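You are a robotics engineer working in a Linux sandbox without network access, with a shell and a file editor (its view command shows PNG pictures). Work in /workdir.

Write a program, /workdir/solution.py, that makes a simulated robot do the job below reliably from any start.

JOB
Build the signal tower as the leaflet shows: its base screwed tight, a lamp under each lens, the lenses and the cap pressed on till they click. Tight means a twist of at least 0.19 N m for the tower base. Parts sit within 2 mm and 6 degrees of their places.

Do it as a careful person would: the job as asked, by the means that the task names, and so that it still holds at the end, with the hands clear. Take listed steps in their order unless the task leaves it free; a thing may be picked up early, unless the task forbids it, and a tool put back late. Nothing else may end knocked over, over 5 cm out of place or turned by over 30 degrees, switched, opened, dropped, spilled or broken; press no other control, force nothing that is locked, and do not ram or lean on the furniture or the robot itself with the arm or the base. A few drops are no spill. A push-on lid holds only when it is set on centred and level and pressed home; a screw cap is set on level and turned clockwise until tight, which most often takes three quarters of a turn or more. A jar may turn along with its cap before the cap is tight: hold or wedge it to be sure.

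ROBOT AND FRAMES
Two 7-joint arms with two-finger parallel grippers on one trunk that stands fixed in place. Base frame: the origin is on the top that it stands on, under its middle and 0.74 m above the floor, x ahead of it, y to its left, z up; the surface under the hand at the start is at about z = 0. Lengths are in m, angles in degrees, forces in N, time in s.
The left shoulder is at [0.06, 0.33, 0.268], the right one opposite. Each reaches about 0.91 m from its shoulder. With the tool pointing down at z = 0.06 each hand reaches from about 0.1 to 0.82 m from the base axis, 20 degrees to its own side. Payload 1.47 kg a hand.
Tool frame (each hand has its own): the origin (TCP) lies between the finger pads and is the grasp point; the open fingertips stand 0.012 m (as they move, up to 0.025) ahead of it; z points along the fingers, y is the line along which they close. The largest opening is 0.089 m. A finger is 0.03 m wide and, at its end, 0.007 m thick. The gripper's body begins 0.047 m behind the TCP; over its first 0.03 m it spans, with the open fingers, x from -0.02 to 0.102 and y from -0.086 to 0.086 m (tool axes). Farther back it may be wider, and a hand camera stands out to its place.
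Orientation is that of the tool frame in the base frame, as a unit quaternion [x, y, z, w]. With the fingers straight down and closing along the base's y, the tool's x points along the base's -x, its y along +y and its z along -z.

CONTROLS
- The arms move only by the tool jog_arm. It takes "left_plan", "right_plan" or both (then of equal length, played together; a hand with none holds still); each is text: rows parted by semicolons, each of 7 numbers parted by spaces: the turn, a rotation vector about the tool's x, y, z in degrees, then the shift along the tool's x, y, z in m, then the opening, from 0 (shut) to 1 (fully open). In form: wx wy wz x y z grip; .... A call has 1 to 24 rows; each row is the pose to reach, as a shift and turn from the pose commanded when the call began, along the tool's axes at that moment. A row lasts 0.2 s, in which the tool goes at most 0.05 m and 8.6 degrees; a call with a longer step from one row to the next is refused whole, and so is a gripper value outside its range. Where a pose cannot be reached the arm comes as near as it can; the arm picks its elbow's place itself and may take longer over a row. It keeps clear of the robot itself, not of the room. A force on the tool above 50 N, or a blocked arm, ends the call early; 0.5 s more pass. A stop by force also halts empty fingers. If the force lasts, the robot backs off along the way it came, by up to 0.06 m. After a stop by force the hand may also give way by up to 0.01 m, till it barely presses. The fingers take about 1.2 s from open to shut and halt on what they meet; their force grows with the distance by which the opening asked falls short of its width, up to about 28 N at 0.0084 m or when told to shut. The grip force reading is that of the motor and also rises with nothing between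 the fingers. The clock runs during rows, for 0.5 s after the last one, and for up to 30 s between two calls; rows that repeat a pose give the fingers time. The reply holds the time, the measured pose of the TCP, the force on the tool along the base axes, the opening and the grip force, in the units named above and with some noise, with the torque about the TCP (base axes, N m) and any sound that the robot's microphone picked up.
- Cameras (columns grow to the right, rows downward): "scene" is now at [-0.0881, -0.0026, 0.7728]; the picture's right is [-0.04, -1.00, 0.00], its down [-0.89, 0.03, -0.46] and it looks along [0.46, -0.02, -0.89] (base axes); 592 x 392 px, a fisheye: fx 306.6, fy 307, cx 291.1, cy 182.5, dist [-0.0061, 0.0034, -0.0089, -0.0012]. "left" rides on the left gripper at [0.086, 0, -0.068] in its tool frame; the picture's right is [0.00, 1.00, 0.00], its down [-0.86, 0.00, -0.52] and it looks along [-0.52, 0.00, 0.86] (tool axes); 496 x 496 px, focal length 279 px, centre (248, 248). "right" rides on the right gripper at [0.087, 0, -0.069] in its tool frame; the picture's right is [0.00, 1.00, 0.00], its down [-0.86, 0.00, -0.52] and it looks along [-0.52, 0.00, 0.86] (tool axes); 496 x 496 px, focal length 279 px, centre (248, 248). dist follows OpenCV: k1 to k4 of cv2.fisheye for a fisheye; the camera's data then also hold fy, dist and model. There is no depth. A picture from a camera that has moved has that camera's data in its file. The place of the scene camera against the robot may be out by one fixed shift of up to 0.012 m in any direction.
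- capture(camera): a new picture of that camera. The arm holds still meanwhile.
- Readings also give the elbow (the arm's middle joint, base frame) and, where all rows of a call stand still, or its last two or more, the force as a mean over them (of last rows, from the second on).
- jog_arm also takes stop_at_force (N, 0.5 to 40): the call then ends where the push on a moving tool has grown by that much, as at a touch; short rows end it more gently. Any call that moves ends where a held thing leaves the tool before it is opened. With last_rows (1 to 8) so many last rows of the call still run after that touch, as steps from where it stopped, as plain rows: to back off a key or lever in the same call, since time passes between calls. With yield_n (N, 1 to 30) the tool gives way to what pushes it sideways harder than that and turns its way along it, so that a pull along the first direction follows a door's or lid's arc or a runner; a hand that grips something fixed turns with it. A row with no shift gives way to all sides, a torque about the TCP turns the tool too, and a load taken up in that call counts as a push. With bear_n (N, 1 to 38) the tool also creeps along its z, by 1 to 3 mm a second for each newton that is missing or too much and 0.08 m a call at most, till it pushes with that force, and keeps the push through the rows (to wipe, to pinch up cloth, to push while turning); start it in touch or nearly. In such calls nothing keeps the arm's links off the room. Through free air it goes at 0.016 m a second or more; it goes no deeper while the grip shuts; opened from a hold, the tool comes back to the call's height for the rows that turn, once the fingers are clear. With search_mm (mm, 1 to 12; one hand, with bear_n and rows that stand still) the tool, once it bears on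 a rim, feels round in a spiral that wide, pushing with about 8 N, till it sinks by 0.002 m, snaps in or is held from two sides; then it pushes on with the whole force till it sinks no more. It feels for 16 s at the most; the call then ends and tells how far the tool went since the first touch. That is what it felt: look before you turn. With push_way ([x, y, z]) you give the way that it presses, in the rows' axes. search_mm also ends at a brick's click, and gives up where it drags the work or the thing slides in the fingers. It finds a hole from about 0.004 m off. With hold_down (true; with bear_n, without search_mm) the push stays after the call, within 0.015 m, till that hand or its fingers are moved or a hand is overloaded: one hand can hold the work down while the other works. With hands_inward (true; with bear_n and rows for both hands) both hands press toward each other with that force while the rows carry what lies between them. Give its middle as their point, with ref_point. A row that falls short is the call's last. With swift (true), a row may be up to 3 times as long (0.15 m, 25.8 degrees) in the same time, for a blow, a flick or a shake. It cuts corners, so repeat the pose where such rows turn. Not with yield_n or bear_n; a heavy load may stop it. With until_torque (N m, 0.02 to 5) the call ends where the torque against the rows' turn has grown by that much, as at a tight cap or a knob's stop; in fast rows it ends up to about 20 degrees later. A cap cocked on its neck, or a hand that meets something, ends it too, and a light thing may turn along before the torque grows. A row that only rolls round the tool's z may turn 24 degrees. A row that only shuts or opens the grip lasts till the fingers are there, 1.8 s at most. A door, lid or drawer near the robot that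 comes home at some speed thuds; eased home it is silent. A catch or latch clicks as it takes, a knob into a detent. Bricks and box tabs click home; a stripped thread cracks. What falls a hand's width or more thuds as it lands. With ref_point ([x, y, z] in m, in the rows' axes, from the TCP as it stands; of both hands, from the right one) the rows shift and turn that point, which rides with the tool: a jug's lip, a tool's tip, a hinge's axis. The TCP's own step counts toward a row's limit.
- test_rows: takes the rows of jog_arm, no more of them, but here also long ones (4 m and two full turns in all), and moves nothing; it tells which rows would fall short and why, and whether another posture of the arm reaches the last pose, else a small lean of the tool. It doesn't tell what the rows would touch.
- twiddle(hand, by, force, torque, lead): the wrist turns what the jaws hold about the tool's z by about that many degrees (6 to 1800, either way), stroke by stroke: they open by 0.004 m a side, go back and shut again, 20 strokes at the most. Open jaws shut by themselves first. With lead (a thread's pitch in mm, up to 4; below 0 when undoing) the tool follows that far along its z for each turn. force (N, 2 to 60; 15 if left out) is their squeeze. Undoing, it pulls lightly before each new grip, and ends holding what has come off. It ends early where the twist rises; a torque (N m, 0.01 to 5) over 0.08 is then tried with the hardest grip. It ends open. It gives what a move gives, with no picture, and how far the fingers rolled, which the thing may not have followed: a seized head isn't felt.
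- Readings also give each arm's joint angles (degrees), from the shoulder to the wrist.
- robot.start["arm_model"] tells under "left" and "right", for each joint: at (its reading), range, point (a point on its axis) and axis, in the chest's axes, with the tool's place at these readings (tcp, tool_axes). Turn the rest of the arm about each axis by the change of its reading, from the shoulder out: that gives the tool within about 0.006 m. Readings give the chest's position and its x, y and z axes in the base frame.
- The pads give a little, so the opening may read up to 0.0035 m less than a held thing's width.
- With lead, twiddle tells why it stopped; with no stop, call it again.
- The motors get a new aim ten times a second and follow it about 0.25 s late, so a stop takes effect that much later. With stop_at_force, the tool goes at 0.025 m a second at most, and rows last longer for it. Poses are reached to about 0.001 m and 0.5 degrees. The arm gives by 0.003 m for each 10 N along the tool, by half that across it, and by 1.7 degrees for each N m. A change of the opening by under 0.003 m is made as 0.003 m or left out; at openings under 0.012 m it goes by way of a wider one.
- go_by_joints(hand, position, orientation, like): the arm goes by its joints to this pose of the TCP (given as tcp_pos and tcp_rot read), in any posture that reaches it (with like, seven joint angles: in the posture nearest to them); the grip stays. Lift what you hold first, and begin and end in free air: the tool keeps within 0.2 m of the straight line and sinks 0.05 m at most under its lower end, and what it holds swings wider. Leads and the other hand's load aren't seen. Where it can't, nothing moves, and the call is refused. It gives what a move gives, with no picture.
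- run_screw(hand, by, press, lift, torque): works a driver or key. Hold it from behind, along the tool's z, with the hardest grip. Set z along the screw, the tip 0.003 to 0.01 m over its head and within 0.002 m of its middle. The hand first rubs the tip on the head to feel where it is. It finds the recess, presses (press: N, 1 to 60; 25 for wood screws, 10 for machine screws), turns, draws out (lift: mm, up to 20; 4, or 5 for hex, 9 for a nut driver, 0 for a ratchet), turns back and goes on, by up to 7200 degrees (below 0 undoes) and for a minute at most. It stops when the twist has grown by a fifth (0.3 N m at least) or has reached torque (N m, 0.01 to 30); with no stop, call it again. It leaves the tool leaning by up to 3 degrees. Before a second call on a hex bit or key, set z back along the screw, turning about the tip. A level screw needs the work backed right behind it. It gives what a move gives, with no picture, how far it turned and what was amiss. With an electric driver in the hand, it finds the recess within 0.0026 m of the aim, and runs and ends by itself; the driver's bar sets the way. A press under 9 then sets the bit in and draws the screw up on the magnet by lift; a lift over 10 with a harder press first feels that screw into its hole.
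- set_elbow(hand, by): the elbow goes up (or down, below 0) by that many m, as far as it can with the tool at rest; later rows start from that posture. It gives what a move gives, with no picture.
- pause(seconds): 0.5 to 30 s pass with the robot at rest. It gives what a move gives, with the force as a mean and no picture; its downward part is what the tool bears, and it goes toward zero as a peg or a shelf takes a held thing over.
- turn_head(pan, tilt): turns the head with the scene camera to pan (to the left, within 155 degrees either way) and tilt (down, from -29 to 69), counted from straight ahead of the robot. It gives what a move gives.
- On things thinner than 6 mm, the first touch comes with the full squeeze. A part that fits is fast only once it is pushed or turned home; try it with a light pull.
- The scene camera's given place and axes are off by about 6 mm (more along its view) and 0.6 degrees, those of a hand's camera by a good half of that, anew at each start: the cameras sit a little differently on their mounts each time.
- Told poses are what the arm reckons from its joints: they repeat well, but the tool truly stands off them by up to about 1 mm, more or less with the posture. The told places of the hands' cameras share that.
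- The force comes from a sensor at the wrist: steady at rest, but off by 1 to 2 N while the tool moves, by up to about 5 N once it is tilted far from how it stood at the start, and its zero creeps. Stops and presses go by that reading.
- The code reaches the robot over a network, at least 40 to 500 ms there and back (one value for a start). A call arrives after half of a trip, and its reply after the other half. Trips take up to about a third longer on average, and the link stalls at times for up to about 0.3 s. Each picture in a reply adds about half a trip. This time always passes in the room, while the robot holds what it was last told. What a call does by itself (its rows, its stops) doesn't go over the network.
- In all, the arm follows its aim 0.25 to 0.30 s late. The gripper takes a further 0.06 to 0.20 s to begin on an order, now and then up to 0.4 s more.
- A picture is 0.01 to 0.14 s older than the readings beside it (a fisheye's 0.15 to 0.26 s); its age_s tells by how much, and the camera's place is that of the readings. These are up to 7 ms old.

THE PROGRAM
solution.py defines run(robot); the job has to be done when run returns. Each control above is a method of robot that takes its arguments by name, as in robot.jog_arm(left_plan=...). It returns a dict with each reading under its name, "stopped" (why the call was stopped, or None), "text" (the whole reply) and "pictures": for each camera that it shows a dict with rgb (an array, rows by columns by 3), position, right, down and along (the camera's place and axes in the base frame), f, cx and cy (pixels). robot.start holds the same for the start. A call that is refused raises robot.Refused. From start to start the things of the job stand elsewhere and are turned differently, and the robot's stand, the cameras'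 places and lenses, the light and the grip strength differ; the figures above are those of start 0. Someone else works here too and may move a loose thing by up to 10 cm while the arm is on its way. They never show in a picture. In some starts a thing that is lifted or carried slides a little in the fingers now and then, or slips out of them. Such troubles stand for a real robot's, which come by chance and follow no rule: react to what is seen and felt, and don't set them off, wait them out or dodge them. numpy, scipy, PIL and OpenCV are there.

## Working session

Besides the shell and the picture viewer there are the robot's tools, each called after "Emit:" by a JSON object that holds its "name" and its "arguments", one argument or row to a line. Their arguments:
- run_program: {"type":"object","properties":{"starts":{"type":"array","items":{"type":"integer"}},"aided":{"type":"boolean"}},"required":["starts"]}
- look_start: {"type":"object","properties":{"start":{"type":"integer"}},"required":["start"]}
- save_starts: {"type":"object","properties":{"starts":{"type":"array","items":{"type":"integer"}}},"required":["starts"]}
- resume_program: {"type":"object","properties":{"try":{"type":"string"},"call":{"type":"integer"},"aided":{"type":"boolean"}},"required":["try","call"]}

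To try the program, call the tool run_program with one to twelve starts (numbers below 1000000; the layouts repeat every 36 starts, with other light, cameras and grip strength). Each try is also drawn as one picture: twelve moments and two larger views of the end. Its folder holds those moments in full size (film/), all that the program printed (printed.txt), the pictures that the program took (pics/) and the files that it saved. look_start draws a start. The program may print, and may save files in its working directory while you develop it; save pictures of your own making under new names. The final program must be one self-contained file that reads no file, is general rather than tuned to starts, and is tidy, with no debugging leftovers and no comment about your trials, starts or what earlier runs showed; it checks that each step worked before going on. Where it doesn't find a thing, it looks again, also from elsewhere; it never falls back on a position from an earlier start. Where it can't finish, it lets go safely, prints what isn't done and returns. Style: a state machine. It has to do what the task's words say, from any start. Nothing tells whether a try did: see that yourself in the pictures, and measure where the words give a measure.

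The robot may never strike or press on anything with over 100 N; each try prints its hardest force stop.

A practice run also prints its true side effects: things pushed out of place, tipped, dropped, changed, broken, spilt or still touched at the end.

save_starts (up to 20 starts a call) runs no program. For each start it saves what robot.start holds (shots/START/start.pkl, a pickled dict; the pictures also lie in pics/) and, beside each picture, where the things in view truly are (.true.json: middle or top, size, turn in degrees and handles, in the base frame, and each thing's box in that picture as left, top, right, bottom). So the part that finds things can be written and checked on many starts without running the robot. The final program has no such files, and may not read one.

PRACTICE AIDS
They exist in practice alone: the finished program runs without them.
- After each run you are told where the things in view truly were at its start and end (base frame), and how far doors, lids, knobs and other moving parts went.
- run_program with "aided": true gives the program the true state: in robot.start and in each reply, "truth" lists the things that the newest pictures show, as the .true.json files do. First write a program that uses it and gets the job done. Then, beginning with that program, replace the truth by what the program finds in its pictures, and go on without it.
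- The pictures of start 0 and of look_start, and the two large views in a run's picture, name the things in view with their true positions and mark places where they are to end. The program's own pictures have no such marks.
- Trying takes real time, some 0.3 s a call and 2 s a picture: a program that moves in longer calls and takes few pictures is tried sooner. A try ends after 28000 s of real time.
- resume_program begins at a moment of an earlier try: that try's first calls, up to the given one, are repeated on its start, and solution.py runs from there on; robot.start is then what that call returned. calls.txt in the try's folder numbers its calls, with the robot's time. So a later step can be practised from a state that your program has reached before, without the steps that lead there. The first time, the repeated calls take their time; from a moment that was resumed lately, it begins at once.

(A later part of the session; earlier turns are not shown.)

```bash
cd /workdir && cat src/vision.py
```

```text
"""Builds the signal tower: base, four times a lamp and a lens, then the cap.

Lengths are in m, angles in degrees, forces in N; places are in the robot's base frame.
"""
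from dataclasses import dataclass, field, replace
from enum import Enum, auto
from itertools import permutations

import cv2
import numpy as np
from scipy import ndimage
from scipy.optimize import least_squares
from scipy.spatial.transform import Rotation

# ---------------------------------------------------------------------------- the kit

LEAFLET = ("base", "lamp", "green", "lamp", "blue", "lamp", "orange", "lamp", "red", "cap")

UP = np.array([0.0, 0.0, 1.0])
PLATE_HALF, PLATE_TOP, STUD_RADIUS, STUD_TOP = 0.070, 0.014, 0.009, 0.034
BASE_SEAT, BASE_LOOSE, THREAD_PITCH = 0.020, 0.028, 0.0025
BOLT_CIRCLE, BOLT_RADIUS, BOLT_TOP = 0.0764, 0.0047, 0.016
RING_RADIUS, SPIGOT, SOCKET_DEPTH = 0.0091, 0.006, 0.010
TRAY_FLOOR, TRAY_RIM = 0.004, 0.013

# What a pixel shows.
WOOD, YELLOW, DARK, GREY, WHITE, GREEN, BLUE, RED, ORANGE, UNSEEN = range(10)
LENS_COLOURS = {GREEN: "green", BLUE: "blue", RED: "red", ORANGE: "orange"}

# How well each sort of pixel (columns, as above) agrees with each surface of a part (rows).
NOTHING, BLACK, WALL, PLAIN, LEDS, METAL, MIXED = range(7)
AGREEMENT = np.float32([
    [0, 0, 0, 0, 0, 0, 0, 0, 0, 0],
    [-0.8, -1.2, 1, 0.8, -0.5, -0.5, -0.5, -0.5, -0.5, 0],
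    [-0.2, -0.2, 0.6, 0.3, -1, 1, 1, 1, 1, 0],
    [-0.7, -2, -0.5, 0.7, 1, -1, -1, -1, -1, 0],
    [0, -0.1, -0.3, 0.4, 0.6, -1, -1, -1, -0.3, 0],
    [-0.1, -0.1, 0.3, 0.9, 0.6, -1, -1, -1, -0.3, 0],
    [0.8, 0.8, 0.6, 0.6, 0.3, -0.5, -0.5, -0.5, 0.3, 0]])


@dataclass(frozen=True)
class Shape:
    """A round part; each section is (from, to, radius, side, lower face, upper face)."""
    height: float
    radius: float
    sections: tuple
    mark: tuple             # height and radius of the circle on its top by which it is measured
    grip_depth: float       # how far the fingertips reach down from its top


SHAPES = {
    "base": Shape(0.040, 0.025, ((0, 0.034, 0.025, WALL, BLACK, BLACK),
                                 (0.034, 0.040, 0.021, BLACK, BLACK, BLACK)),
                  (0.0402, RING_RADIUS), 0.026),
    "lens": Shape(0.044, 0.025, ((0, 0.033, 0.025, WALL, WALL, BLACK),
                                 (0.033, 0.038, 0.025, BLACK, BLACK, BLACK),
                                 (0.038, 0.044, 0.021, BLACK, BLACK, BLACK)),
                  (0.0442, RING_RADIUS), 0.030),
    "lamp": Shape(0.032, 0.009, ((0, 0.010, 0.0065, METAL, METAL, METAL),
                                 (0.010, 0.029, 0.009, LEDS, PLAIN, PLAIN),
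                                 (0.029, 0.032, 0.0085, PLAIN, PLAIN, PLAIN)),
                  (0.030, 0.0091), 0.016),
    "cap": Shape(0.020, 0.025, ((0, 0.020, 0.025, METAL, PLAIN, PLAIN),), (0.0182, 0.0244), 0.013),
}


def heading(angle):
    """The level unit vector at this azimuth."""
    return np.array([np.cos(np.radians(angle)), np.sin(np.radians(angle)), 0.0])


def azimuth(vector):
    return float(np.degrees(np.arctan2(vector[1], vector[0])))


def wrap(angle):
    return (angle + 180.0) % 360.0 - 180.0


def apart(a, b):
    """The level distance between two places."""
    return float(np.hypot(a[0] - b[0], a[1] - b[1]))


def circle(centre, radius, axis=UP, count=48):
    a = np.cross(axis, [1.0, 0, 0] if abs(axis[0]) < 0.7 else [0, 1.0, 0])
    a /= np.linalg.norm(a)
    turn = np.linspace(0, 2 * np.pi, count, endpoint=False)[:, None]
    return centre + radius * (np.cos(turn) * a + np.sin(turn) * np.cross(axis, a))


def rings(centre, *radii):
    return np.vstack([circle(centre, radius, count=24) for radius in radii])


@dataclass(eq=False)
class Part:
    kind: str
    centre: np.ndarray
    axis: np.ndarray = field(default_factory=UP.copy)       # from its bottom to its top
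    quality: float = 1.0
    wall: np.ndarray = field(default_factory=lambda: np.zeros(10))      # pixels seen of each sort

    @property
    def family(self):
        return self.kind if self.kind in ("lamp", "cap") else "socket"

    @property
    def shape(self):
        return SHAPES.get(self.kind, SHAPES["lens"])

    @property
    def upright(self):
        return self.axis[2] > 0.7

    @property
    def lying(self):
        return abs(self.axis[2]) <= 0.7

    @property
    def half_height(self):
        return self.shape.radius if self.lying else self.shape.height / 2

    @property
    def top(self):
        """Its highest point over its middle."""
        return self.centre + self.half_height * UP

    def at(self, height):
        """The point on its axis at this height above its own bottom."""
        return self.centre + self.axis * (height - self.shape.height / 2)

    def moved(self, centre, axis=None):
        return Part(self.kind, np.array(centre, float), self.axis if axis is None else axis,
                    self.quality, self.wall)

    def outline(self):
        return np.vstack([circle(self.at(height), section[2], self.axis, 24)
                          for section in self.shape.sections for height in section[:2]])

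    def mark(self, wider=0.0):
        height, radius = self.shape.mark
        return circle(self.at(height), radius + wider, self.axis)


@dataclass
class Foot:
    centre: np.ndarray      # on the table, under the stud
    turn: float
    seen: dict = None       # the pixels of the bolts by which it was found

    def corners(self, radius, z):
        return np.array([self.centre + radius * heading(self.turn + 45 + 90 * k) + z * UP
                         for k in range(4)])

    def bolts(self):
        return self.corners(BOLT_CIRCLE, BOLT_TOP)

    def plate(self):
        return self.corners(PLATE_HALF * np.sqrt(2), PLATE_TOP)


# ---------------------------------------------------------------------------- pictures

PEDESTALS = {"left": np.array([0.06, 0.33, 0.0]), "right": np.array([0.06, -0.33, 0.0])}
PEDESTAL_RADIUS, TRUNK_RADIUS = 0.066, 0.062
FINGER_ROW, PALM_ROW, HELD_ROW = 268, 425, 235

MOUNT_SPREAD = np.array([0.003, 0.003, 0.007, 0.006, 0.006, 0.006])     # shift in m, turn in radians
WOOD_TINT = np.float32([1.0, 0.79, 0.57])

# Mixes of red, green and blue in which an edge stands out.
BRIGHTNESS = np.float32([0.33, 0.33, 0.33])
NEUTRALITY = np.float32([-0.5, 0.0, 1.0])
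BRASS = np.float32([0.7, 0.3, -0.4])


def balance(rgb):
    """Takes the camera's colour cast out, with the table's wood as the measure."""
    image = rgb.astype(np.float32) + 1
    tint = (image / image[..., :1])[:FINGER_ROW:2, ::2].reshape(-1, 3)
    wood = (np.abs(tint - WOOD_TINT) < [1, 0.13, 0.17]).all(axis=1)
    if wood.sum() > 1000:
        image *= np.clip(WOOD_TINT / np.median(tint[wood], axis=0), 0.88, 1.12)
    return image


def classify(image):
    """Sorts the pixels by colour, with the table's own brightness as the measure."""
    image = cv2.GaussianBlur(image, (0, 0), 0.6)
    r, g, b = image.transpose(2, 0, 1)
    top = image.max(axis=2)
    saturation = 1 - image.min(axis=2) / top
    warm = (saturation > 0.3) & (r >= g) & (g > 0.66 * r) & (g > b)
    light = top / (np.percentile(r[warm], 60) if warm.sum() > 2000 else 165.0)
    neutral = saturation < 0.26
    tests = [(light < 0.16, DARK),
             (g > 1.25 * np.maximum(r, b), GREEN),
             ((b > 1.5 * r) & (b > 1.25 * g), BLUE),
             ((g < 0.36 * r) & (b < 0.45 * r), RED),
             ((light < 0.3) | ((light < 0.45) & (saturation < 0.45)), DARK),
             ((g < 0.66 * r) & (b < 0.36 * r), ORANGE),
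             (neutral & (light < 0.72), GREY),
             (neutral, WHITE),
             (b < 0.37 * r, YELLOW)]
    return np.select(*zip(*tests), WOOD).astype(np.uint8)


class View:
    """A hand camera's picture, with the camera's place corrected for how it sits on its mount."""

    def __init__(self, picture, mount, gap, holding=False):
        self.picture = picture
        self.rgb = balance(np.asarray(picture["rgb"]))
        self.f = picture["f"]
        self.middle = np.array([picture["cx"], picture["cy"]]) - 0.5
        axes = np.column_stack([picture["right"], picture["down"], picture["along"]])
        self.told_axes = Rotation.from_matrix(axes).as_matrix()
        self.set_mount(mount)
        rows, columns = np.indices(self.rgb.shape[:2])
        aside = np.abs(columns - self.middle[0])
        self.hand = (rows > PALM_ROW) | ((rows > FINGER_ROW) & (aside > self.f * gap / 0.28 - 8))
        if holding:
            self.hand |= (rows > HELD_ROW) & (aside < self.f * gap / 0.2 + 10)
        self.sorts = classify(self.rgb)

    def set_mount(self, mount):
        self.origin = self.picture["position"] + self.told_axes @ mount[:3]
        self.axes = self.told_axes @ Rotation.from_rotvec(mount[3:]).as_matrix()

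    def project(self, points):
        local = (np.asarray(points) - self.origin) @ self.axes
        return local[..., :2] / np.maximum(local[..., 2:], 0.01) * self.f + self.middle

    def locate(self, pixels, z):
        """Where the rays through these pixels meet the level plane at z."""
        flat = (np.asarray(pixels, float) - self.middle) / self.f
        rays = np.concatenate([flat, np.ones_like(flat[..., :1])], axis=-1) @ self.axes.T
        return self.origin + rays * (z - self.origin[2]) / np.minimum(rays[..., 2:], -0.05)

    def scale(self, point):
        """Pixels per metre at this point."""
        return self.f / max((point - self.origin) @ self.axes[:, 2], 0.01)

    def shows(self, points):
        """For each point, whether it lies in the picture and clear of the hand."""
        u, v = np.round(self.project(points)).astype(int).T
        rows, columns = self.hand.shape
        inside = (u > 1) & (u < columns - 2) & (v > 1) & (v < rows - 2)
        return inside & ~self.hand[v.clip(0, rows - 1), u.clip(0, columns - 1)]

    def sample(self, image, points):
        u, v = np.moveaxis(self.project(points), -1, 0)
        return ndimage.map_coordinates(image, [v, u], order=0, mode="nearest")

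    def share(self, sorts, points):
        """The share of the shown points whose pixels are of these sorts."""
        points = points[self.shows(points)]
        return np.isin(self.sample(self.sorts, points), sorts).mean() if len(points) else 0.0

    def cover(self, points, grow=0):
        """The pixels within the hull of these points."""
        mask = np.zeros(self.hand.shape, np.uint8)
        points = points[(points - self.origin) @ self.axes[:, 2] > 0.015]
        if len(points):
            fill_hull(mask, self.project(points), 1)
        return (cv2.dilate(mask, disc(grow)) if grow else mask) > 0


def on_table(places):
    """Whether these places lie where the hands work."""
    return (np.abs(places[..., 0] - 0.29) < 0.31) & (np.abs(places[..., 1]) < 0.66)


def disc(radius):
    size = 2 * int(round(radius)) + 1
    return cv2.getStructuringElement(cv2.MORPH_ELLIPSE, (size, size))


def fill_hull(image, pixels, value):
    hull = cv2.convexHull(np.round(np.clip(pixels, -5000, 5000) * 16).astype(np.int32))
    cv2.fillConvexPoly(image, hull, int(value), shift=4)


def column(centre, radius, top):
    """Points that span an upright cylinder on the table."""
    foot = np.array([centre[0], centre[1], 0.0])
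    return np.vstack([circle(foot + z * UP, radius) for z in np.linspace(0, top, 6)])


# ---------------------------------------------------------------------------- fine measures

def trace(view, points, colour, reach, ridge=False):
    """Finds the edge (or thin line) of a convex figure near where its points project.

    Returns the edge's pixels and its outward normals.
    """
    hull = cv2.convexHull(view.project(points).astype(np.float32))[:, 0].astype(float)
    hull = np.vstack([hull, hull[:1]])
    along = np.r_[0, np.cumsum(np.linalg.norm(np.diff(hull, axis=0), axis=1))]
    stations = np.linspace(0, along[-1], 72, endpoint=False)
    guess = np.column_stack([np.interp(stations, along, hull[:, k]) for k in range(2)])
    tangents = np.roll(guess, -1, axis=0) - np.roll(guess, 1, axis=0)
    normals = tangents[:, ::-1] * [1, -1] / (np.linalg.norm(tangents, axis=1)[:, None] + 1e-9)
    normals *= np.sign(np.sum(normals * (guess - guess.mean(axis=0))))

    step, pad = 0.2, 20
    offsets = np.arange(-int(reach / step) - pad, int(reach / step) + pad + 1) * step
    u, v = np.moveaxis(guess[:, None] + normals[:, None] * offsets[:, None], -1, 0)
    profiles = ndimage.map_coordinates(view.rgb @ colour, [v, u], order=1, cval=np.nan)
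    width = max(0.8, along[-1] / 100) if ridge else 0.8
    response = -ndimage.gaussian_filter1d(profiles, width / step, axis=1, order=2 if ridge else 1)
    response = np.nan_to_num(response[:, pad:-pad], nan=0.0)
    best = response.argmax(axis=1)
    strength = response.max(axis=1)
    good = (best > 0) & (best < response.shape[1] - 1) & (strength > 0.3 * np.median(strength))
    return (guess + normals * offsets[best + pad][:, None])[good], normals[good]


def misfit(view, points, edge):
    """How far each traced pixel lies outside the figure that these points span."""
    pixels, normals = edge
    return np.sum(pixels * normals, axis=1) - (normals @ view.project(points).T).max(axis=1)


def fit_figure(views, figure, start, colour, ridge=False):
    """Fits figure(parameters) to its edges in all views; returns them and the worst view's match."""
    values = np.array(start, float)
    for reach in (5.0, 3.0, 2.0):
        edges = [trace(view, figure(values), colour, reach, ridge) for view in views]
        if min(len(edge[0]) for edge in edges) < 15:
            return values, 0.0

        def errors(trial):
            points = figure(trial)
            return np.concatenate([misfit(view, points, edge) for view, edge in zip(views, edges)])

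        values = least_squares(errors, values, loss="cauchy", f_scale=reach / 5, x_scale=0.001,
                               diff_step=None, max_nfev=20).x
    points = figure(values)
    return values, min(np.sum(np.abs(misfit(view, points, edge)) < 0.5 + 0.0003 * view.scale(points[0])) / 72
                       for view, edge in zip(views, edges))


def measure(views, part):
    """The place of a part by the circle on its top, or None if the pictures don't bear it out.

    One view gives the place at the part's present height; more views give the height too.
    """
    socket = part.family == "socket"
    free = [1, 1, len(views) > 1]
    values, agreement = fit_figure(views, lambda v: part.moved(part.centre + v[:3] * free).mark(v[3]),
                                   np.zeros(4), BRASS if socket else NEUTRALITY, ridge=socket)
    found = part.moved(part.centre + values[:3] * free)
    found.quality = agreement
    return found if agreement > 0.35 and abs(values[3]) < 0.002 else None


def find_bolts(view):
    """The places of the small bright discs on a dark ground."""
    grey = cv2.GaussianBlur(view.rgb @ BRIGHTNESS, (0, 0), 0.8)
    size = BOLT_RADIUS * view.f / (view.origin[2] - BOLT_TOP)
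    ground = cv2.morphologyEx(grey, cv2.MORPH_OPEN, disc(1.7 * size + 1))
    spots = (grey > 1.4 * ground + 6) & np.isin(view.sorts, (DARK, GREY, WHITE, WOOD)) & ~view.hand
    _, _, boxes, middles = cv2.connectedComponentsWithStats(spots.astype(np.uint8))
    bolts = []
    for box, middle in zip(boxes[1:], middles[1:]):
        place = view.locate(middle, BOLT_TOP)
        expected = cv2.contourArea(view.project(circle(place, BOLT_RADIUS)).astype(np.float32))
        if (0.4 * expected < box[4] < 2.2 * expected + 20 and on_table(place)
                and view.shows(rings(place, 1.3 * BOLT_RADIUS)).all()
                and view.share((DARK, GREY), rings(place, 2.1 * BOLT_RADIUS)) > 0.7):
            values, agreement = fit_figure([view], lambda v: circle(np.r_[v[:2], BOLT_TOP], v[2]),
                                           np.r_[place[:2], BOLT_RADIUS], BRIGHTNESS)
            if agreement > 0.6:
                bolts.append(np.r_[values[:2], BOLT_TOP])
    return bolts


def find_foot(view):
    """The foot, by the bolts in the corners of its dark plate; None if it isn't seen."""
    bolts = find_bolts(view)
    best, best_score = None, 0.0
    for a, b in permutations(bolts, 2):
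        side = apart(a, b)
        if abs(side / (BOLT_CIRCLE * np.sqrt(2)) - 1) > 0.09:
            continue
        turn = azimuth(b - a)
        foot = Foot((a + b) / 2 * [1, 1, 0] + side / 2 * heading(turn + 90), turn)
        foot.seen = {number: view.project(bolt) for bolt in bolts
                     for number, corner in enumerate(foot.corners(side / np.sqrt(2), BOLT_TOP))
                     if apart(bolt, corner) < 0.005}
        darkness = view.share((DARK, GREY), rings(foot.centre + PLATE_TOP * UP, 0.045, 0.062))
        printed = view.share((WHITE,), rings(foot.centre, 1.5 * PLATE_HALF)) > 0.5
        score = len(foot.seen) + darkness
        if darkness > (0.5 if len(foot.seen) > 2 else 0.7) and score > best_score and not printed:
            best, best_score = foot, score
    if not best:
        return None

    def errors(v):
        corners = view.project(Foot(np.r_[v[:2], 0], v[2]).bolts())
        return np.concatenate([corners[number] - pixel for number, pixel in best.seen.items()])

    v = least_squares(errors, np.r_[best.centre[:2], best.turn], x_scale=[0.001, 0.001, 1]).x
    return Foot(np.r_[v[:2], 0], v[2], best.seen)


def calibrate(views):
    """How the camera sits on its mount, from several views of the foot's bolts.

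    Returns the correction and the foot, or None if the views don't agree.
    """
    feet = [find_foot(view) for view in views]
    if sum(foot is not None for foot in feet) < 3:
        return None
    first = next(foot for foot in feet if foot)
    sightings = []
    for view, foot in zip(views, feet):
        if foot:
            quarters = round((foot.turn - first.turn) / 90)
            sightings += [(view, (number + quarters) % 4, pixel) for number, pixel in foot.seen.items()]

    def errors(v):
        for view in views:
            view.set_mount(v[:6])
        bolts = Foot(np.r_[v[6:8], 0], v[8]).bolts()
        misses = [view.project(bolts[number]) - pixel for view, number, pixel in sightings]
        return np.r_[np.concatenate(misses), 0.3 * v[:6] / MOUNT_SPREAD]

    fit = least_squares(errors, np.r_[np.zeros(6), first.centre[:2], first.turn], loss="soft_l1",
                        f_scale=0.5, x_scale=np.r_[MOUNT_SPREAD, 0.003, 0.003, 1])
    if np.sqrt(np.mean(fit.fun[:-6] ** 2)) > 0.9:
        return None
    return fit.x[:6], Foot(np.r_[fit.x[6:8], 0], fit.x[8])


# ---------------------------------------------------------------------------- finding parts

def draw(view, part, margin=0):
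    """The part's surfaces as this view would show them, and the drawing's top left pixel."""
    height = (view.origin - part.at(0)) @ part.axis
    rims = [(view.project(circle(part.at(s[0]), s[2], part.axis, 24)),
             view.project(circle(part.at(s[1]), s[2], part.axis, 24)), s) for s in part.shape.sections]
    pixels = np.vstack([np.vstack(rim[:2]) for rim in rims])
    corner = np.floor(pixels.min(axis=0)).astype(int) - margin
    size = np.minimum(np.ceil(pixels.max(axis=0)).astype(int) + margin + 1 - corner, 300)
    image = np.zeros(size[::-1], np.uint8)
    for low, high, section in sorted(rims, key=lambda rim: -abs(sum(rim[2][:2]) / 2 - height)):
        fill_hull(image, np.vstack([low, high]) - corner, section[3])
        if height > section[1]:
            fill_hull(image, high - corner, section[5])
        elif height < section[0]:
            fill_hull(image, low - corner, section[4])
    if part.family == "socket" and height > part.shape.height:
        ring = circle(part.at(part.shape.height), RING_RADIUS + 0.001, part.axis, 24)
        fill_hull(image, view.project(ring) - corner, MIXED)
    return image, corner


def window(image, corner, size, blank):
    """A cut from the image, filled up with blank where it runs over the border."""
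    return cv2.warpAffine(image, np.float32([[1, 0, -corner[0]], [0, 1, -corner[1]]]),
                          (int(size[0]), int(size[1])), flags=cv2.INTER_NEAREST, borderValue=blank)


def match(view, sorts, part, reach):
    """Slides the part's drawing over the picture; returns the part where it agrees best.

    Its quality is the agreeing area, with that of its own end face as 1.
    """
    drawing, corner = draw(view, part)
    patch = window(sorts, corner - reach, np.array(drawing.shape[::-1]) + 2 * reach, UNSEEN)
    scores = sum(cv2.matchTemplate(AGREEMENT[surface][patch], np.float32(drawing == surface),
                                   cv2.TM_CCORR) for surface in np.unique(drawing) if surface)
    _, score, _, shift = cv2.minMaxLoc(scores)
    found = part.moved(view.locate(view.project(part.centre) + shift - reach, part.centre[2]))
    found.quality = score / (np.pi * (part.shape.radius * view.scale(found.centre)) ** 2)
    return found


def find_circles(view, image, z, edges, hidden, least):
    """The middles of level circles at this height, best first, each with a score up to 1.

    Each edge is a radius, negative where the image is darker inside it than outside.
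    """
    step = 0.001
    reach = int(1.3 * max(view.origin[2] - z, 0.05) / step)
    corner = np.r_[view.origin[:2] - reach * step, z]
    span = np.float32([[0, 0], [1, 0], [1, 1], [0, 1]]) * 20 + reach
    warp = cv2.getPerspectiveTransform(
        span, view.project(corner + np.c_[span, np.zeros(4)] * step).astype(np.float32))
    flags = cv2.INTER_LINEAR | cv2.WARP_INVERSE_MAP
    level = cv2.GaussianBlur(cv2.warpPerspective(image, warp, (2 * reach,) * 2, flags=flags), (0, 0), 0.8)
    shown = cv2.warpPerspective(np.uint8(~hidden), warp, (2 * reach,) * 2, flags=flags)
    slopes = np.gradient(level)
    weight = cv2.erode(shown, disc(2)) / np.sqrt(slopes[0] ** 2 + slopes[1] ** 2 + 0.03 ** 2)

    half = int(np.abs(edges).max() / step) + 3
    offsets = np.mgrid[-half:half + 1, -half:half + 1]
    distance = np.hypot(*offsets) + 1e-6
    rims = [np.exp(-((distance - abs(edge) / step) / 0.8) ** 2) for edge in edges]
    inward = -sum(np.sign(edge) * rim / rim.sum() for edge, rim in zip(edges, rims)) / len(edges)
    scores = sum(cv2.filter2D(slope * weight, -1, np.float32(inward * offset / distance))
                 for slope, offset in zip(slopes, offsets))
    peaks = np.argwhere((scores > least) & (scores == cv2.dilate(scores, np.ones((15, 15)))))
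    return sorted(((scores[row, col], corner + np.array([col, row, 0]) * step) for row, col in peaks),
                  key=lambda found: -found[0])


def find_tops(view, sample, hidden):
    """Upright parts like the sample and at its height, by their round tops."""
    red, _, blue = np.log(view.rgb + 20).transpose(2, 0, 1)
    height, radius = sample.shape.mark
    if sample.family == "socket":
        image, edges, face, sorts = red, (0.0016 - radius, 0.0016 + radius), (0.013, 0.017), (DARK, GREY)
    else:
        image, edges, face, sorts = blue - 0.7 * red, (radius,), (0.25 * radius, 0.7 * radius), (GREY, WHITE)
    least = {"socket": 0.45, "cap": 0.55, "lamp": 0.76}[sample.family]
    return [Part(sample.kind, sample.centre + top - sample.at(height), quality=score)
            for score, top in find_circles(view, image, sample.at(height)[2], edges, hidden, least)
            if view.share(sorts, rings(top, *face)) > 0.8
            and view.share((WHITE,), rings(top, sample.shape.radius + 0.006)) < 0.4]


def find_upright(view, hidden):
    """The parts that stand upright on the table or on a tray."""
    parts = []
    for kind in ("lens", "cap", "lamp"):
        for part in find_tops(view, Part(kind, (TRAY_FLOOR + SHAPES[kind].height) / 2 * UP), hidden):
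            if all(apart(part.centre, other.centre) > other.shape.radius + 0.005 for other in parts):
                parts.append(part)
    return parts


def spot(view, part, within):
    """The measured place of an upright part that is expected within this distance, or None."""
    near = [found for found in find_tops(view, part, view.hand) if apart(found.centre, part.centre) < within]
    return measure([view], near[0]) if near else None


def fit_fallen(view, sorts, kind, pixel):
    """The fallen part of this kind that best explains the picture round a pixel."""
    def attempt(axis):
        part = Part(kind, np.zeros(3), axis)
        part.centre = view.locate(pixel, TRAY_FLOOR / 2 + part.half_height)
        return match(view, sorts, part, int(0.015 * view.scale(part.centre)) + 2)

    def best(parts):
        return max(parts, key=lambda part: part.quality)

    part = best([attempt(heading(angle)) for angle in range(0, 360, 20)])
    part = best([match(view, sorts, part.moved(part.centre, heading(azimuth(part.axis) + turn)), 3)
                 for turn in range(-16, 17, 4)])
    return best([part, attempt(-UP)])


def stands_free(view, sorts, part):
    """Whether the part is seen whole, with mostly table or tray round it."""
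    if not view.shows(part.outline()).all():
        return False
    size = view.scale(part.centre)
    halo = view.cover(part.outline(), 0.012 * size) & ~view.cover(part.outline(), 0.004 * size)
    around = sorts[halo & (sorts != UNSEEN)]
    return len(around) > 0.5 * halo.sum() and np.isin(around, (WOOD, YELLOW)).mean() > 0.8


def find_fallen(view, sorts):
    """The parts that lie on their sides or stand on their heads."""
    parts = []
    searches = (("lens", (DARK, GREEN, BLUE, RED, ORANGE), 0.016),
                ("cap", (GREY, WHITE), 0.012), ("lamp", (GREY, WHITE), 0.007))
    for kind, own, radius in searches:
        size = radius * view.f / view.origin[2]
        share = cv2.GaussianBlur(np.float32(np.isin(sorts, own)), (0, 0), 0.6 * size)
        share *= cv2.blur(np.float32(np.isin(sorts, own)), (int(8 * size),) * 2) < 0.35
        for _ in range(4):
            _, peak, _, pixel = cv2.minMaxLoc(share)
            if peak < 0.35:
                break
            cv2.circle(share, pixel, int(3 * size), 0, -1)
            part = fit_fallen(view, sorts, kind, pixel)
            if part.quality > (0.5 if kind == "lamp" else 0.25) and stands_free(view, sorts, part):
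                parts.append(part)
                sorts[view.cover(part.outline(), 3)] = UNSEEN
    return parts


def find_parts(view, fixtures, foot):
    """All loose parts that the view shows; fixtures are the outlines of known other things."""
    rows, columns = np.indices(view.hand.shape)
    places = view.locate(np.dstack([columns, rows]), 0.02)
    hidden = view.hand | ~on_table(places)
    hidden |= np.linalg.norm(places - view.origin, axis=2) > 1.5 * view.origin[2]
    for outline in fixtures:
        hidden |= view.cover(outline, 2)
    parts = find_upright(view, hidden)

    sorts = view.sorts.copy()
    if foot:
        sorts[view.cover(foot.plate(), 3) & np.isin(sorts, (DARK, GREY))] = WOOD
        for bolt in foot.bolts():
            hidden |= view.cover(circle(bolt, BOLT_RADIUS + 0.003), 1)
    for part in parts:
        hidden |= view.cover(part.outline(), 0.004 * view.scale(part.centre))
    sorts[hidden] = UNSEEN
    parts += find_fallen(view, sorts)

    for part in parts:
        if part.family == "socket":
            others = [other for other in parts if other is not part]
            part.wall = see_wall(view, part, others)
            part.kind = wall_kind(part.wall)
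    return parts


def see_wall(view, part, others):
    """The area in square millimetres that the view shows of each sort on the part's wall."""
    sorts = np.where(view.hand, UNSEEN, view.sorts).astype(np.uint8)
    for other in others:
        if np.linalg.norm(other.centre - view.origin) < np.linalg.norm(part.centre - view.origin):
            sorts[view.cover(other.outline(), 2)] = UNSEEN
    drawing, corner = draw(view, part)
    size = 0.001 * view.scale(part.centre)
    wall = cv2.erode(np.uint8(drawing == WALL), disc(1.5 * size), borderValue=0) > 0
    counts = np.bincount(window(sorts, corner, drawing.shape[::-1], UNSEEN)[wall], minlength=10)
    return counts / size ** 2


def wall_kind(wall):
    """Tells the base and the lenses apart by what is seen of their wall; "lens" if too little."""
    sort = max(LENS_COLOURS, key=lambda s: wall[s] * (2 if s == RED else 1))
    seen = wall[:UNSEEN].sum()
    if wall[sort] > max(25, 0.25 * seen):
        return LENS_COLOURS[sort]
    return "base" if seen > 120 else "lens"
```

```bash
cd /workdir && cat src/room.py src/dev.py
```

```text
# ---------------------------------------------------------------------------- the room

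CELL, MAP_CORNER, MAP_SIZE = 0.002, np.array([-0.12, -0.72]), (720, 420)
LEAFLET_WIDTH, LEAFLET_DEPTH, LEAFLET_HEIGHT = 0.42, 0.193, 0.265
CLUTTER_HEIGHT = 0.12
MARGINS = {0.003: 100.0, 0.008: 20.0, 0.016: 6.0, 0.028: 2.0}       # what it costs to come this near


def cells(points):
    """The map's column and row under each point."""
    return (np.asarray(points)[..., :2] - MAP_CORNER) / CELL


def lookup(grid, points):
    columns, rows = np.moveaxis(np.round(cells(points)).astype(int), -1, 0)
    return grid[rows.clip(0, MAP_SIZE[0] - 1), columns.clip(0, MAP_SIZE[1] - 1)]


def footprint(points):
    mask = np.zeros(MAP_SIZE, np.uint8)
    fill_hull(mask, cells(points), 1)
    return mask > 0


class Room:
    """What is known of the table: the foot, the tower on it, the loose parts and all else."""

    def __init__(self):
        self.foot = None
        self.tower = []
        self.parts = []
        rows, columns = np.indices(MAP_SIZE)
        self.places = np.dstack([columns * CELL + MAP_CORNER[0], rows * CELL + MAP_CORNER[1], 0 * rows])
        self.sorts = np.full(MAP_SIZE, UNSEEN, np.uint8)
        self.leaflet = None
        self.trays = np.zeros(MAP_SIZE, bool)
        self.fixed_heights = np.zeros(MAP_SIZE, np.float32)

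    def on_tower(self, kinds):
        """The last of these parts, where it sits once all of them are built on the foot."""
        socket = BASE_SEAT + SPIGOT
        for kind in kinds:
            height = SHAPES.get(kind, SHAPES["lens"]).height
            bottom = socket - (SOCKET_DEPTH if kind == "lamp" else SPIGOT)
            if kind != "lamp":
                socket = bottom + height
        return Part(kinds[-1], self.foot.centre + (bottom + height / 2) * UP)

    def tower_top(self):
        return self.on_tower(self.tower).top[2] if self.tower else STUD_TOP

    def ground(self, point):
        """The height of what a part at this place stands on."""
        if self.foot and lookup(footprint(self.foot.plate()), point):
            return PLATE_TOP
        return TRAY_FLOOR if lookup(self.trays, point) else 0.0

    def fixtures(self):
        """The outlines of the things that aren't loose parts."""
        outlines = [column((0, 0), TRUNK_RADIUS, 0.25)]
        outlines += [column(pedestal, PEDESTAL_RADIUS, 0.25) for pedestal in PEDESTALS.values()]
        if self.foot:
            outlines.append(column(self.foot.centre, 0.028 if self.tower else 0.012, self.tower_top()))
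        if self.leaflet is not None:
            outlines.append(self.leaflet)
        return outlines

    def chart(self, views):
        """Enters the trays, the leaflet and other big things that these views show."""
        places = self.places.reshape(-1, 3)
        for view in views:
            shown = view.shows(places) & (np.linalg.norm(places - view.origin, axis=1) < 1.6 * view.origin[2])
            sorts = np.where(shown, view.sample(view.sorts, places), UNSEEN).reshape(MAP_SIZE)
            news = (self.sorts == UNSEEN) | (sorts == YELLOW) | ((sorts == WOOD) & (self.sorts != YELLOW))
            self.sorts[news] = sorts[news]
        self.fixed_heights[:] = 0
        self.chart_trays()
        self.chart_leaflet()
        odd = ~np.isin(self.sorts, (WOOD, YELLOW, UNSEEN)) & (self.fixed_heights <= TRAY_RIM)
        odd &= ~np.isin(self.sorts, (DARK, GREY)) & (self.places[..., 0] > 0.15)
        odd = cv2.morphologyEx(np.uint8(odd), cv2.MORPH_CLOSE, disc(0.006 / CELL))
        self.fixed_heights[cv2.morphologyEx(odd, cv2.MORPH_OPEN, disc(0.035 / CELL)) > 0] = CLUTTER_HEIGHT
        self.fixed_heights[footprint(column((0, 0), TRUNK_RADIUS, 0))] = 0.8
        for pedestal in PEDESTALS.values():
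            self.fixed_heights[footprint(column(pedestal, PEDESTAL_RADIUS, 0))] = 0.35

    def chart_trays(self):
        yellow = cv2.morphologyEx(np.uint8(self.sorts == YELLOW), cv2.MORPH_OPEN, disc(1))
        trays = np.zeros(MAP_SIZE, np.uint8)
        for contour in cv2.findContours(yellow, cv2.RETR_EXTERNAL, cv2.CHAIN_APPROX_SIMPLE)[0]:
            if cv2.contourArea(contour) * CELL ** 2 > 0.008:
                fill_hull(trays, contour[:, 0], 1)
        self.trays = trays > 0
        self.fixed_heights[self.trays] = TRAY_RIM
        self.fixed_heights[cv2.erode(trays, disc(0.010 / CELL)) > 0] = TRAY_FLOOR

    def chart_leaflet(self):
        """The leaflet leans back from a long white edge ahead of the robot."""
        width, band = int(LEAFLET_WIDTH / CELL), 10
        whiteness = np.float32(self.sorts == WHITE) - np.isin(self.sorts, (WOOD, YELLOW))
        pattern = np.float32(np.hstack([-np.ones((width, band)), np.ones((width, band))]))
        _, score, _, (col, row) = cv2.minMaxLoc(cv2.matchTemplate(whiteness, pattern, cv2.TM_CCORR))
        if score < 0.2 * pattern.size:
            return
        corner = self.places[row, col + band] - [0.004, 0.012, 0]
        self.leaflet = corner + np.array([[t * LEAFLET_DEPTH, y, t * top] for t in np.linspace(0, 1, 8)
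                                          for y in np.linspace(0, LEAFLET_WIDTH + 0.024, 12)
                                          for top in (0, LEAFLET_HEIGHT)])
        under = footprint(self.leaflet)
        rise = (self.places[..., 0] - corner[0]) * LEAFLET_HEIGHT / LEAFLET_DEPTH
        self.fixed_heights[under] = np.maximum(rise[under], 0.015)

    def note(self, view):
        """Takes in what a view shows of the foot and the loose parts; returns the parts seen."""
        self.foot = find_foot(view) or self.foot
        seen = find_parts(view, self.fixtures(), self.foot)
        for part in seen:
            lift = self.ground(part.centre) + 2 * part.half_height - part.top[2]
            part.centre = view.locate(view.project(part.top), part.top[2] + lift) - part.half_height * UP
        kept = []
        for old in self.parts:
            same = [part for part in seen if apart(part.centre, old.centre)
                    < 0.7 * (part.shape.radius + old.shape.radius)]
            if same and same[0].family == old.family == "socket":
                same[0].wall = same[0].wall + old.wall
                same[0].kind = wall_kind(same[0].wall)
            face = rings(old.top if old.upright else old.centre, 0.3 * old.shape.radius, 0.7 * old.shape.radius)
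            gone = view.shows(face).all() and view.share((WOOD, YELLOW), face) > 0.9
            if not same and not gone:
                kept.append(old)
        self.parts = kept + seen
        return seen

    def forget(self, part):
        self.parts = [other for other in self.parts if apart(other.centre, part.centre) > part.shape.radius]

    def heights(self, without=None, tower=True):
        """The height of what stands on each cell of the map."""
        heights = self.fixed_heights.copy()
        things = [(part.outline(), part.top[2] + 0.003) for part in self.parts if part is not without]
        if self.foot:
            things.append((self.foot.plate(), BOLT_TOP + 0.002))
            things.append((column(self.foot.centre, 0.033, 0), BASE_SEAT))
            if tower:
                things.append((column(self.foot.centre, 0.026, 0), self.tower_top()))
        for outline, top in things:
            under = footprint(outline)
            heights[under] = np.maximum(heights[under], top)
        if without:
            under = footprint(without.outline())
            heights[under] = np.minimum(heights[under], self.ground(without.centre))
        return heights


class Clearance:
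    """Tells how near points come to the things on a map of heights."""

    def __init__(self, heights):
        self.widened = {margin: cv2.dilate(heights, disc(margin / CELL)) for margin in MARGINS}

    def depth(self, points, margin):
        """How far the points would have to rise to keep this distance from all things."""
        return float((lookup(self.widened[margin], points) - points[:, 2]).max())

    def cost(self, points):
        depths = {margin: max(self.depth(points, margin), 0.0) for margin in MARGINS}
        return (sum(MARGINS[margin] * min(depth / 0.004, 1.0) for margin, depth in depths.items())
                + 2000 * depths[min(MARGINS)])


# ======================================================================= development harness
import pickle, time, traceback
np.set_printoptions(suppress=True, precision=1, linewidth=220)
LOG = open("log.txt", "w", buffering=1)
def log(*a): print(*a, file=LOG)
_KN = {'plug-in lamp':'lamp','tower cap':'cap','tower base':'base','green lens':'green','blue lens':'blue','red lens':'red','orange lens':'orange','weighted tower foot':'foot'}
class Spy:
    def __init__(s, robot):
        s.robot, s.n, s.job, s.Refused, s.start, s.state = robot, 0, None, robot.Refused, robot.start, ""
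    def __getattr__(s, name):
        def call(**k):
            s.n += 1
            try: r = getattr(s.robot, name)(**k)
            except s.robot.Refused as e:
                log(f" #{s.n} {name} REFUSED {e}"); raise
            h = s.job.hand; side = k.get("hand") or k.get("camera") or ("left" if "left_plan" in k else "right")
            if name == "capture":
                h = [x for x in s.job.hands if x.side == side][0]
                load = h.load and (h.load.kind, h.load.centre, h.load.axis)
                p = dict(r["pictures"][side]); ok, p["rgb"] = cv2.imencode(".png", p["rgb"])
                pickle.dump(dict(pic=p, truth=r.get("truth"), side=side, mount=h.mount, gap=h.gap, load=load, state=s.state, tower=list(s.job.room.tower),
                                 pos=h.reading("tcp_pos"), rot=h.reading("tcp_rot")), open(f"v{s.n:04d}.pkl", "wb"))
                extra = ""
                for t in r.get("truth") or []:
                    if t["name"] in _KN:
                        c = np.array(t["centre"])
                        if h.load is not None and _KN[t["name"]] == h.load.kind and np.linalg.norm(c - h.pose.to_base(h.load.centre)) < 0.02:
                            extra += f" HELD true-believed {((c - h.pose.point) @ h.pose.axes - h.load.centre) * 1000} tilt {t['tilt']}"
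                        elif s.job.room.foot and apart(c, s.job.room.foot.centre) < 0.03:
                            extra += f" {_KN[t['name']]}{np.round(c * 1000).astype(int).tolist()}" + (f"T{t['tilt']}" if t['tilt'] else "") + (f"y{t['yaw']:.0f}" if 'foot' in t['name'] else "")
                log(f" #{s.n} look {side}{extra}")
            else:
                text = [x[:300] for x in r["text"].split("\n") if x.strip() and not x.startswith(("left_", "right_", "chest", "head", "time_s", "left joints", "right joints"))]
                opts = {a: b for a, b in k.items() if "plan" not in a and a not in ("hand", "like", "orientation", "position")}
                rows = k.get(side + "_plan", "").count(";") + 1
                if side + "_tcp_pos" in r:
                    ax = Rotation.from_quat(r[side + "_tcp_rot"]).as_matrix()
                    log(f" #{s.n} t{r['time_s']:.0f} {name[:3]} {side[0]} r{rows} {opts or ''} p{np.array(r[side + '_tcp_pos']) * 1000} y{wrap(azimuth(ax[:, 1]) + 90):.0f} l{-np.degrees(np.arcsin(ax[2, 0])):.0f} F{np.array(r[side + '_ft_force'])} Tz{r[side + '_wrist_torque'][2]:.2f} g{r[side + '_finger_gap'] * 1000:.1f}",
                        np.round(r[side + "_joint angles"]).astype(int).tolist() if rows > 6 or name != "jog_arm" else "", text or "")
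                else: log(f" #{s.n} {name}", {a: b for a, b in r.items()})
            return r
        return call
class DevJob(Job):
    def step(s, state):
        s.spy.state = state.name
        log(f"== {state.name} {s.wanted if len(s.room.tower) < 10 else ''} #{s.spy.n}")
        t = time.process_time()
        try: nxt = Job.step(s, state)
        except Trouble as e:
            log("!! TROUBLE", e); print(f"#{s.spy.n} {state.name} {len(s.room.tower)}: {str(e)[:150]}"); raise
        if state.name in ("SURVEY", "SEARCH") or (state.name == "APPROACH" and nxt.name != "GRIP"):
            log("   parts", [(p.kind, np.round(p.centre * 1000).astype(int).tolist(), "U" if p.upright else f"L{azimuth(p.axis):.0f}" if p.lying else "I", round(float(p.quality), 2)) for p in s.room.parts])
        if state.name == "SURVEY":
            cv2.imwrite("map.png", np.uint8(np.clip(np.sqrt(s.room.heights() / 0.2), 0, 1) * 255).T[::-1, ::-1]); cv2.imwrite("map_sorts.png", (s.room.sorts * 28).T[::-1, ::-1])
        if state.name == "CALIBRATE": log("   mounts", [np.r_[h.mount[:3] * 1000, np.degrees(h.mount[3:]) * 10] for h in s.hands])
        if state.name == "APPROACH": log("   part", s.part.kind, s.part.centre * 1000, s.part.axis, "->", nxt.name)
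        if state.name == "CARRY": log("   axis", s.room.foot.centre * 1000)
        if state.name == "INSPECT": log("   off", getattr(s, "found", None) is not None and s.found * 1000)
        if time.process_time() - t > 3: log("   cpu", round(time.process_time() - t, 1))
        return nxt
def run(robot):
    spy = Spy(robot); job = spy.job = DevJob(spy); job.spy = spy
    try: job.run()
    except Exception: traceback.print_exc(); log(traceback.format_exc())
    print("calls", spy.n, "time", job.hand.readings["time_s"])
```

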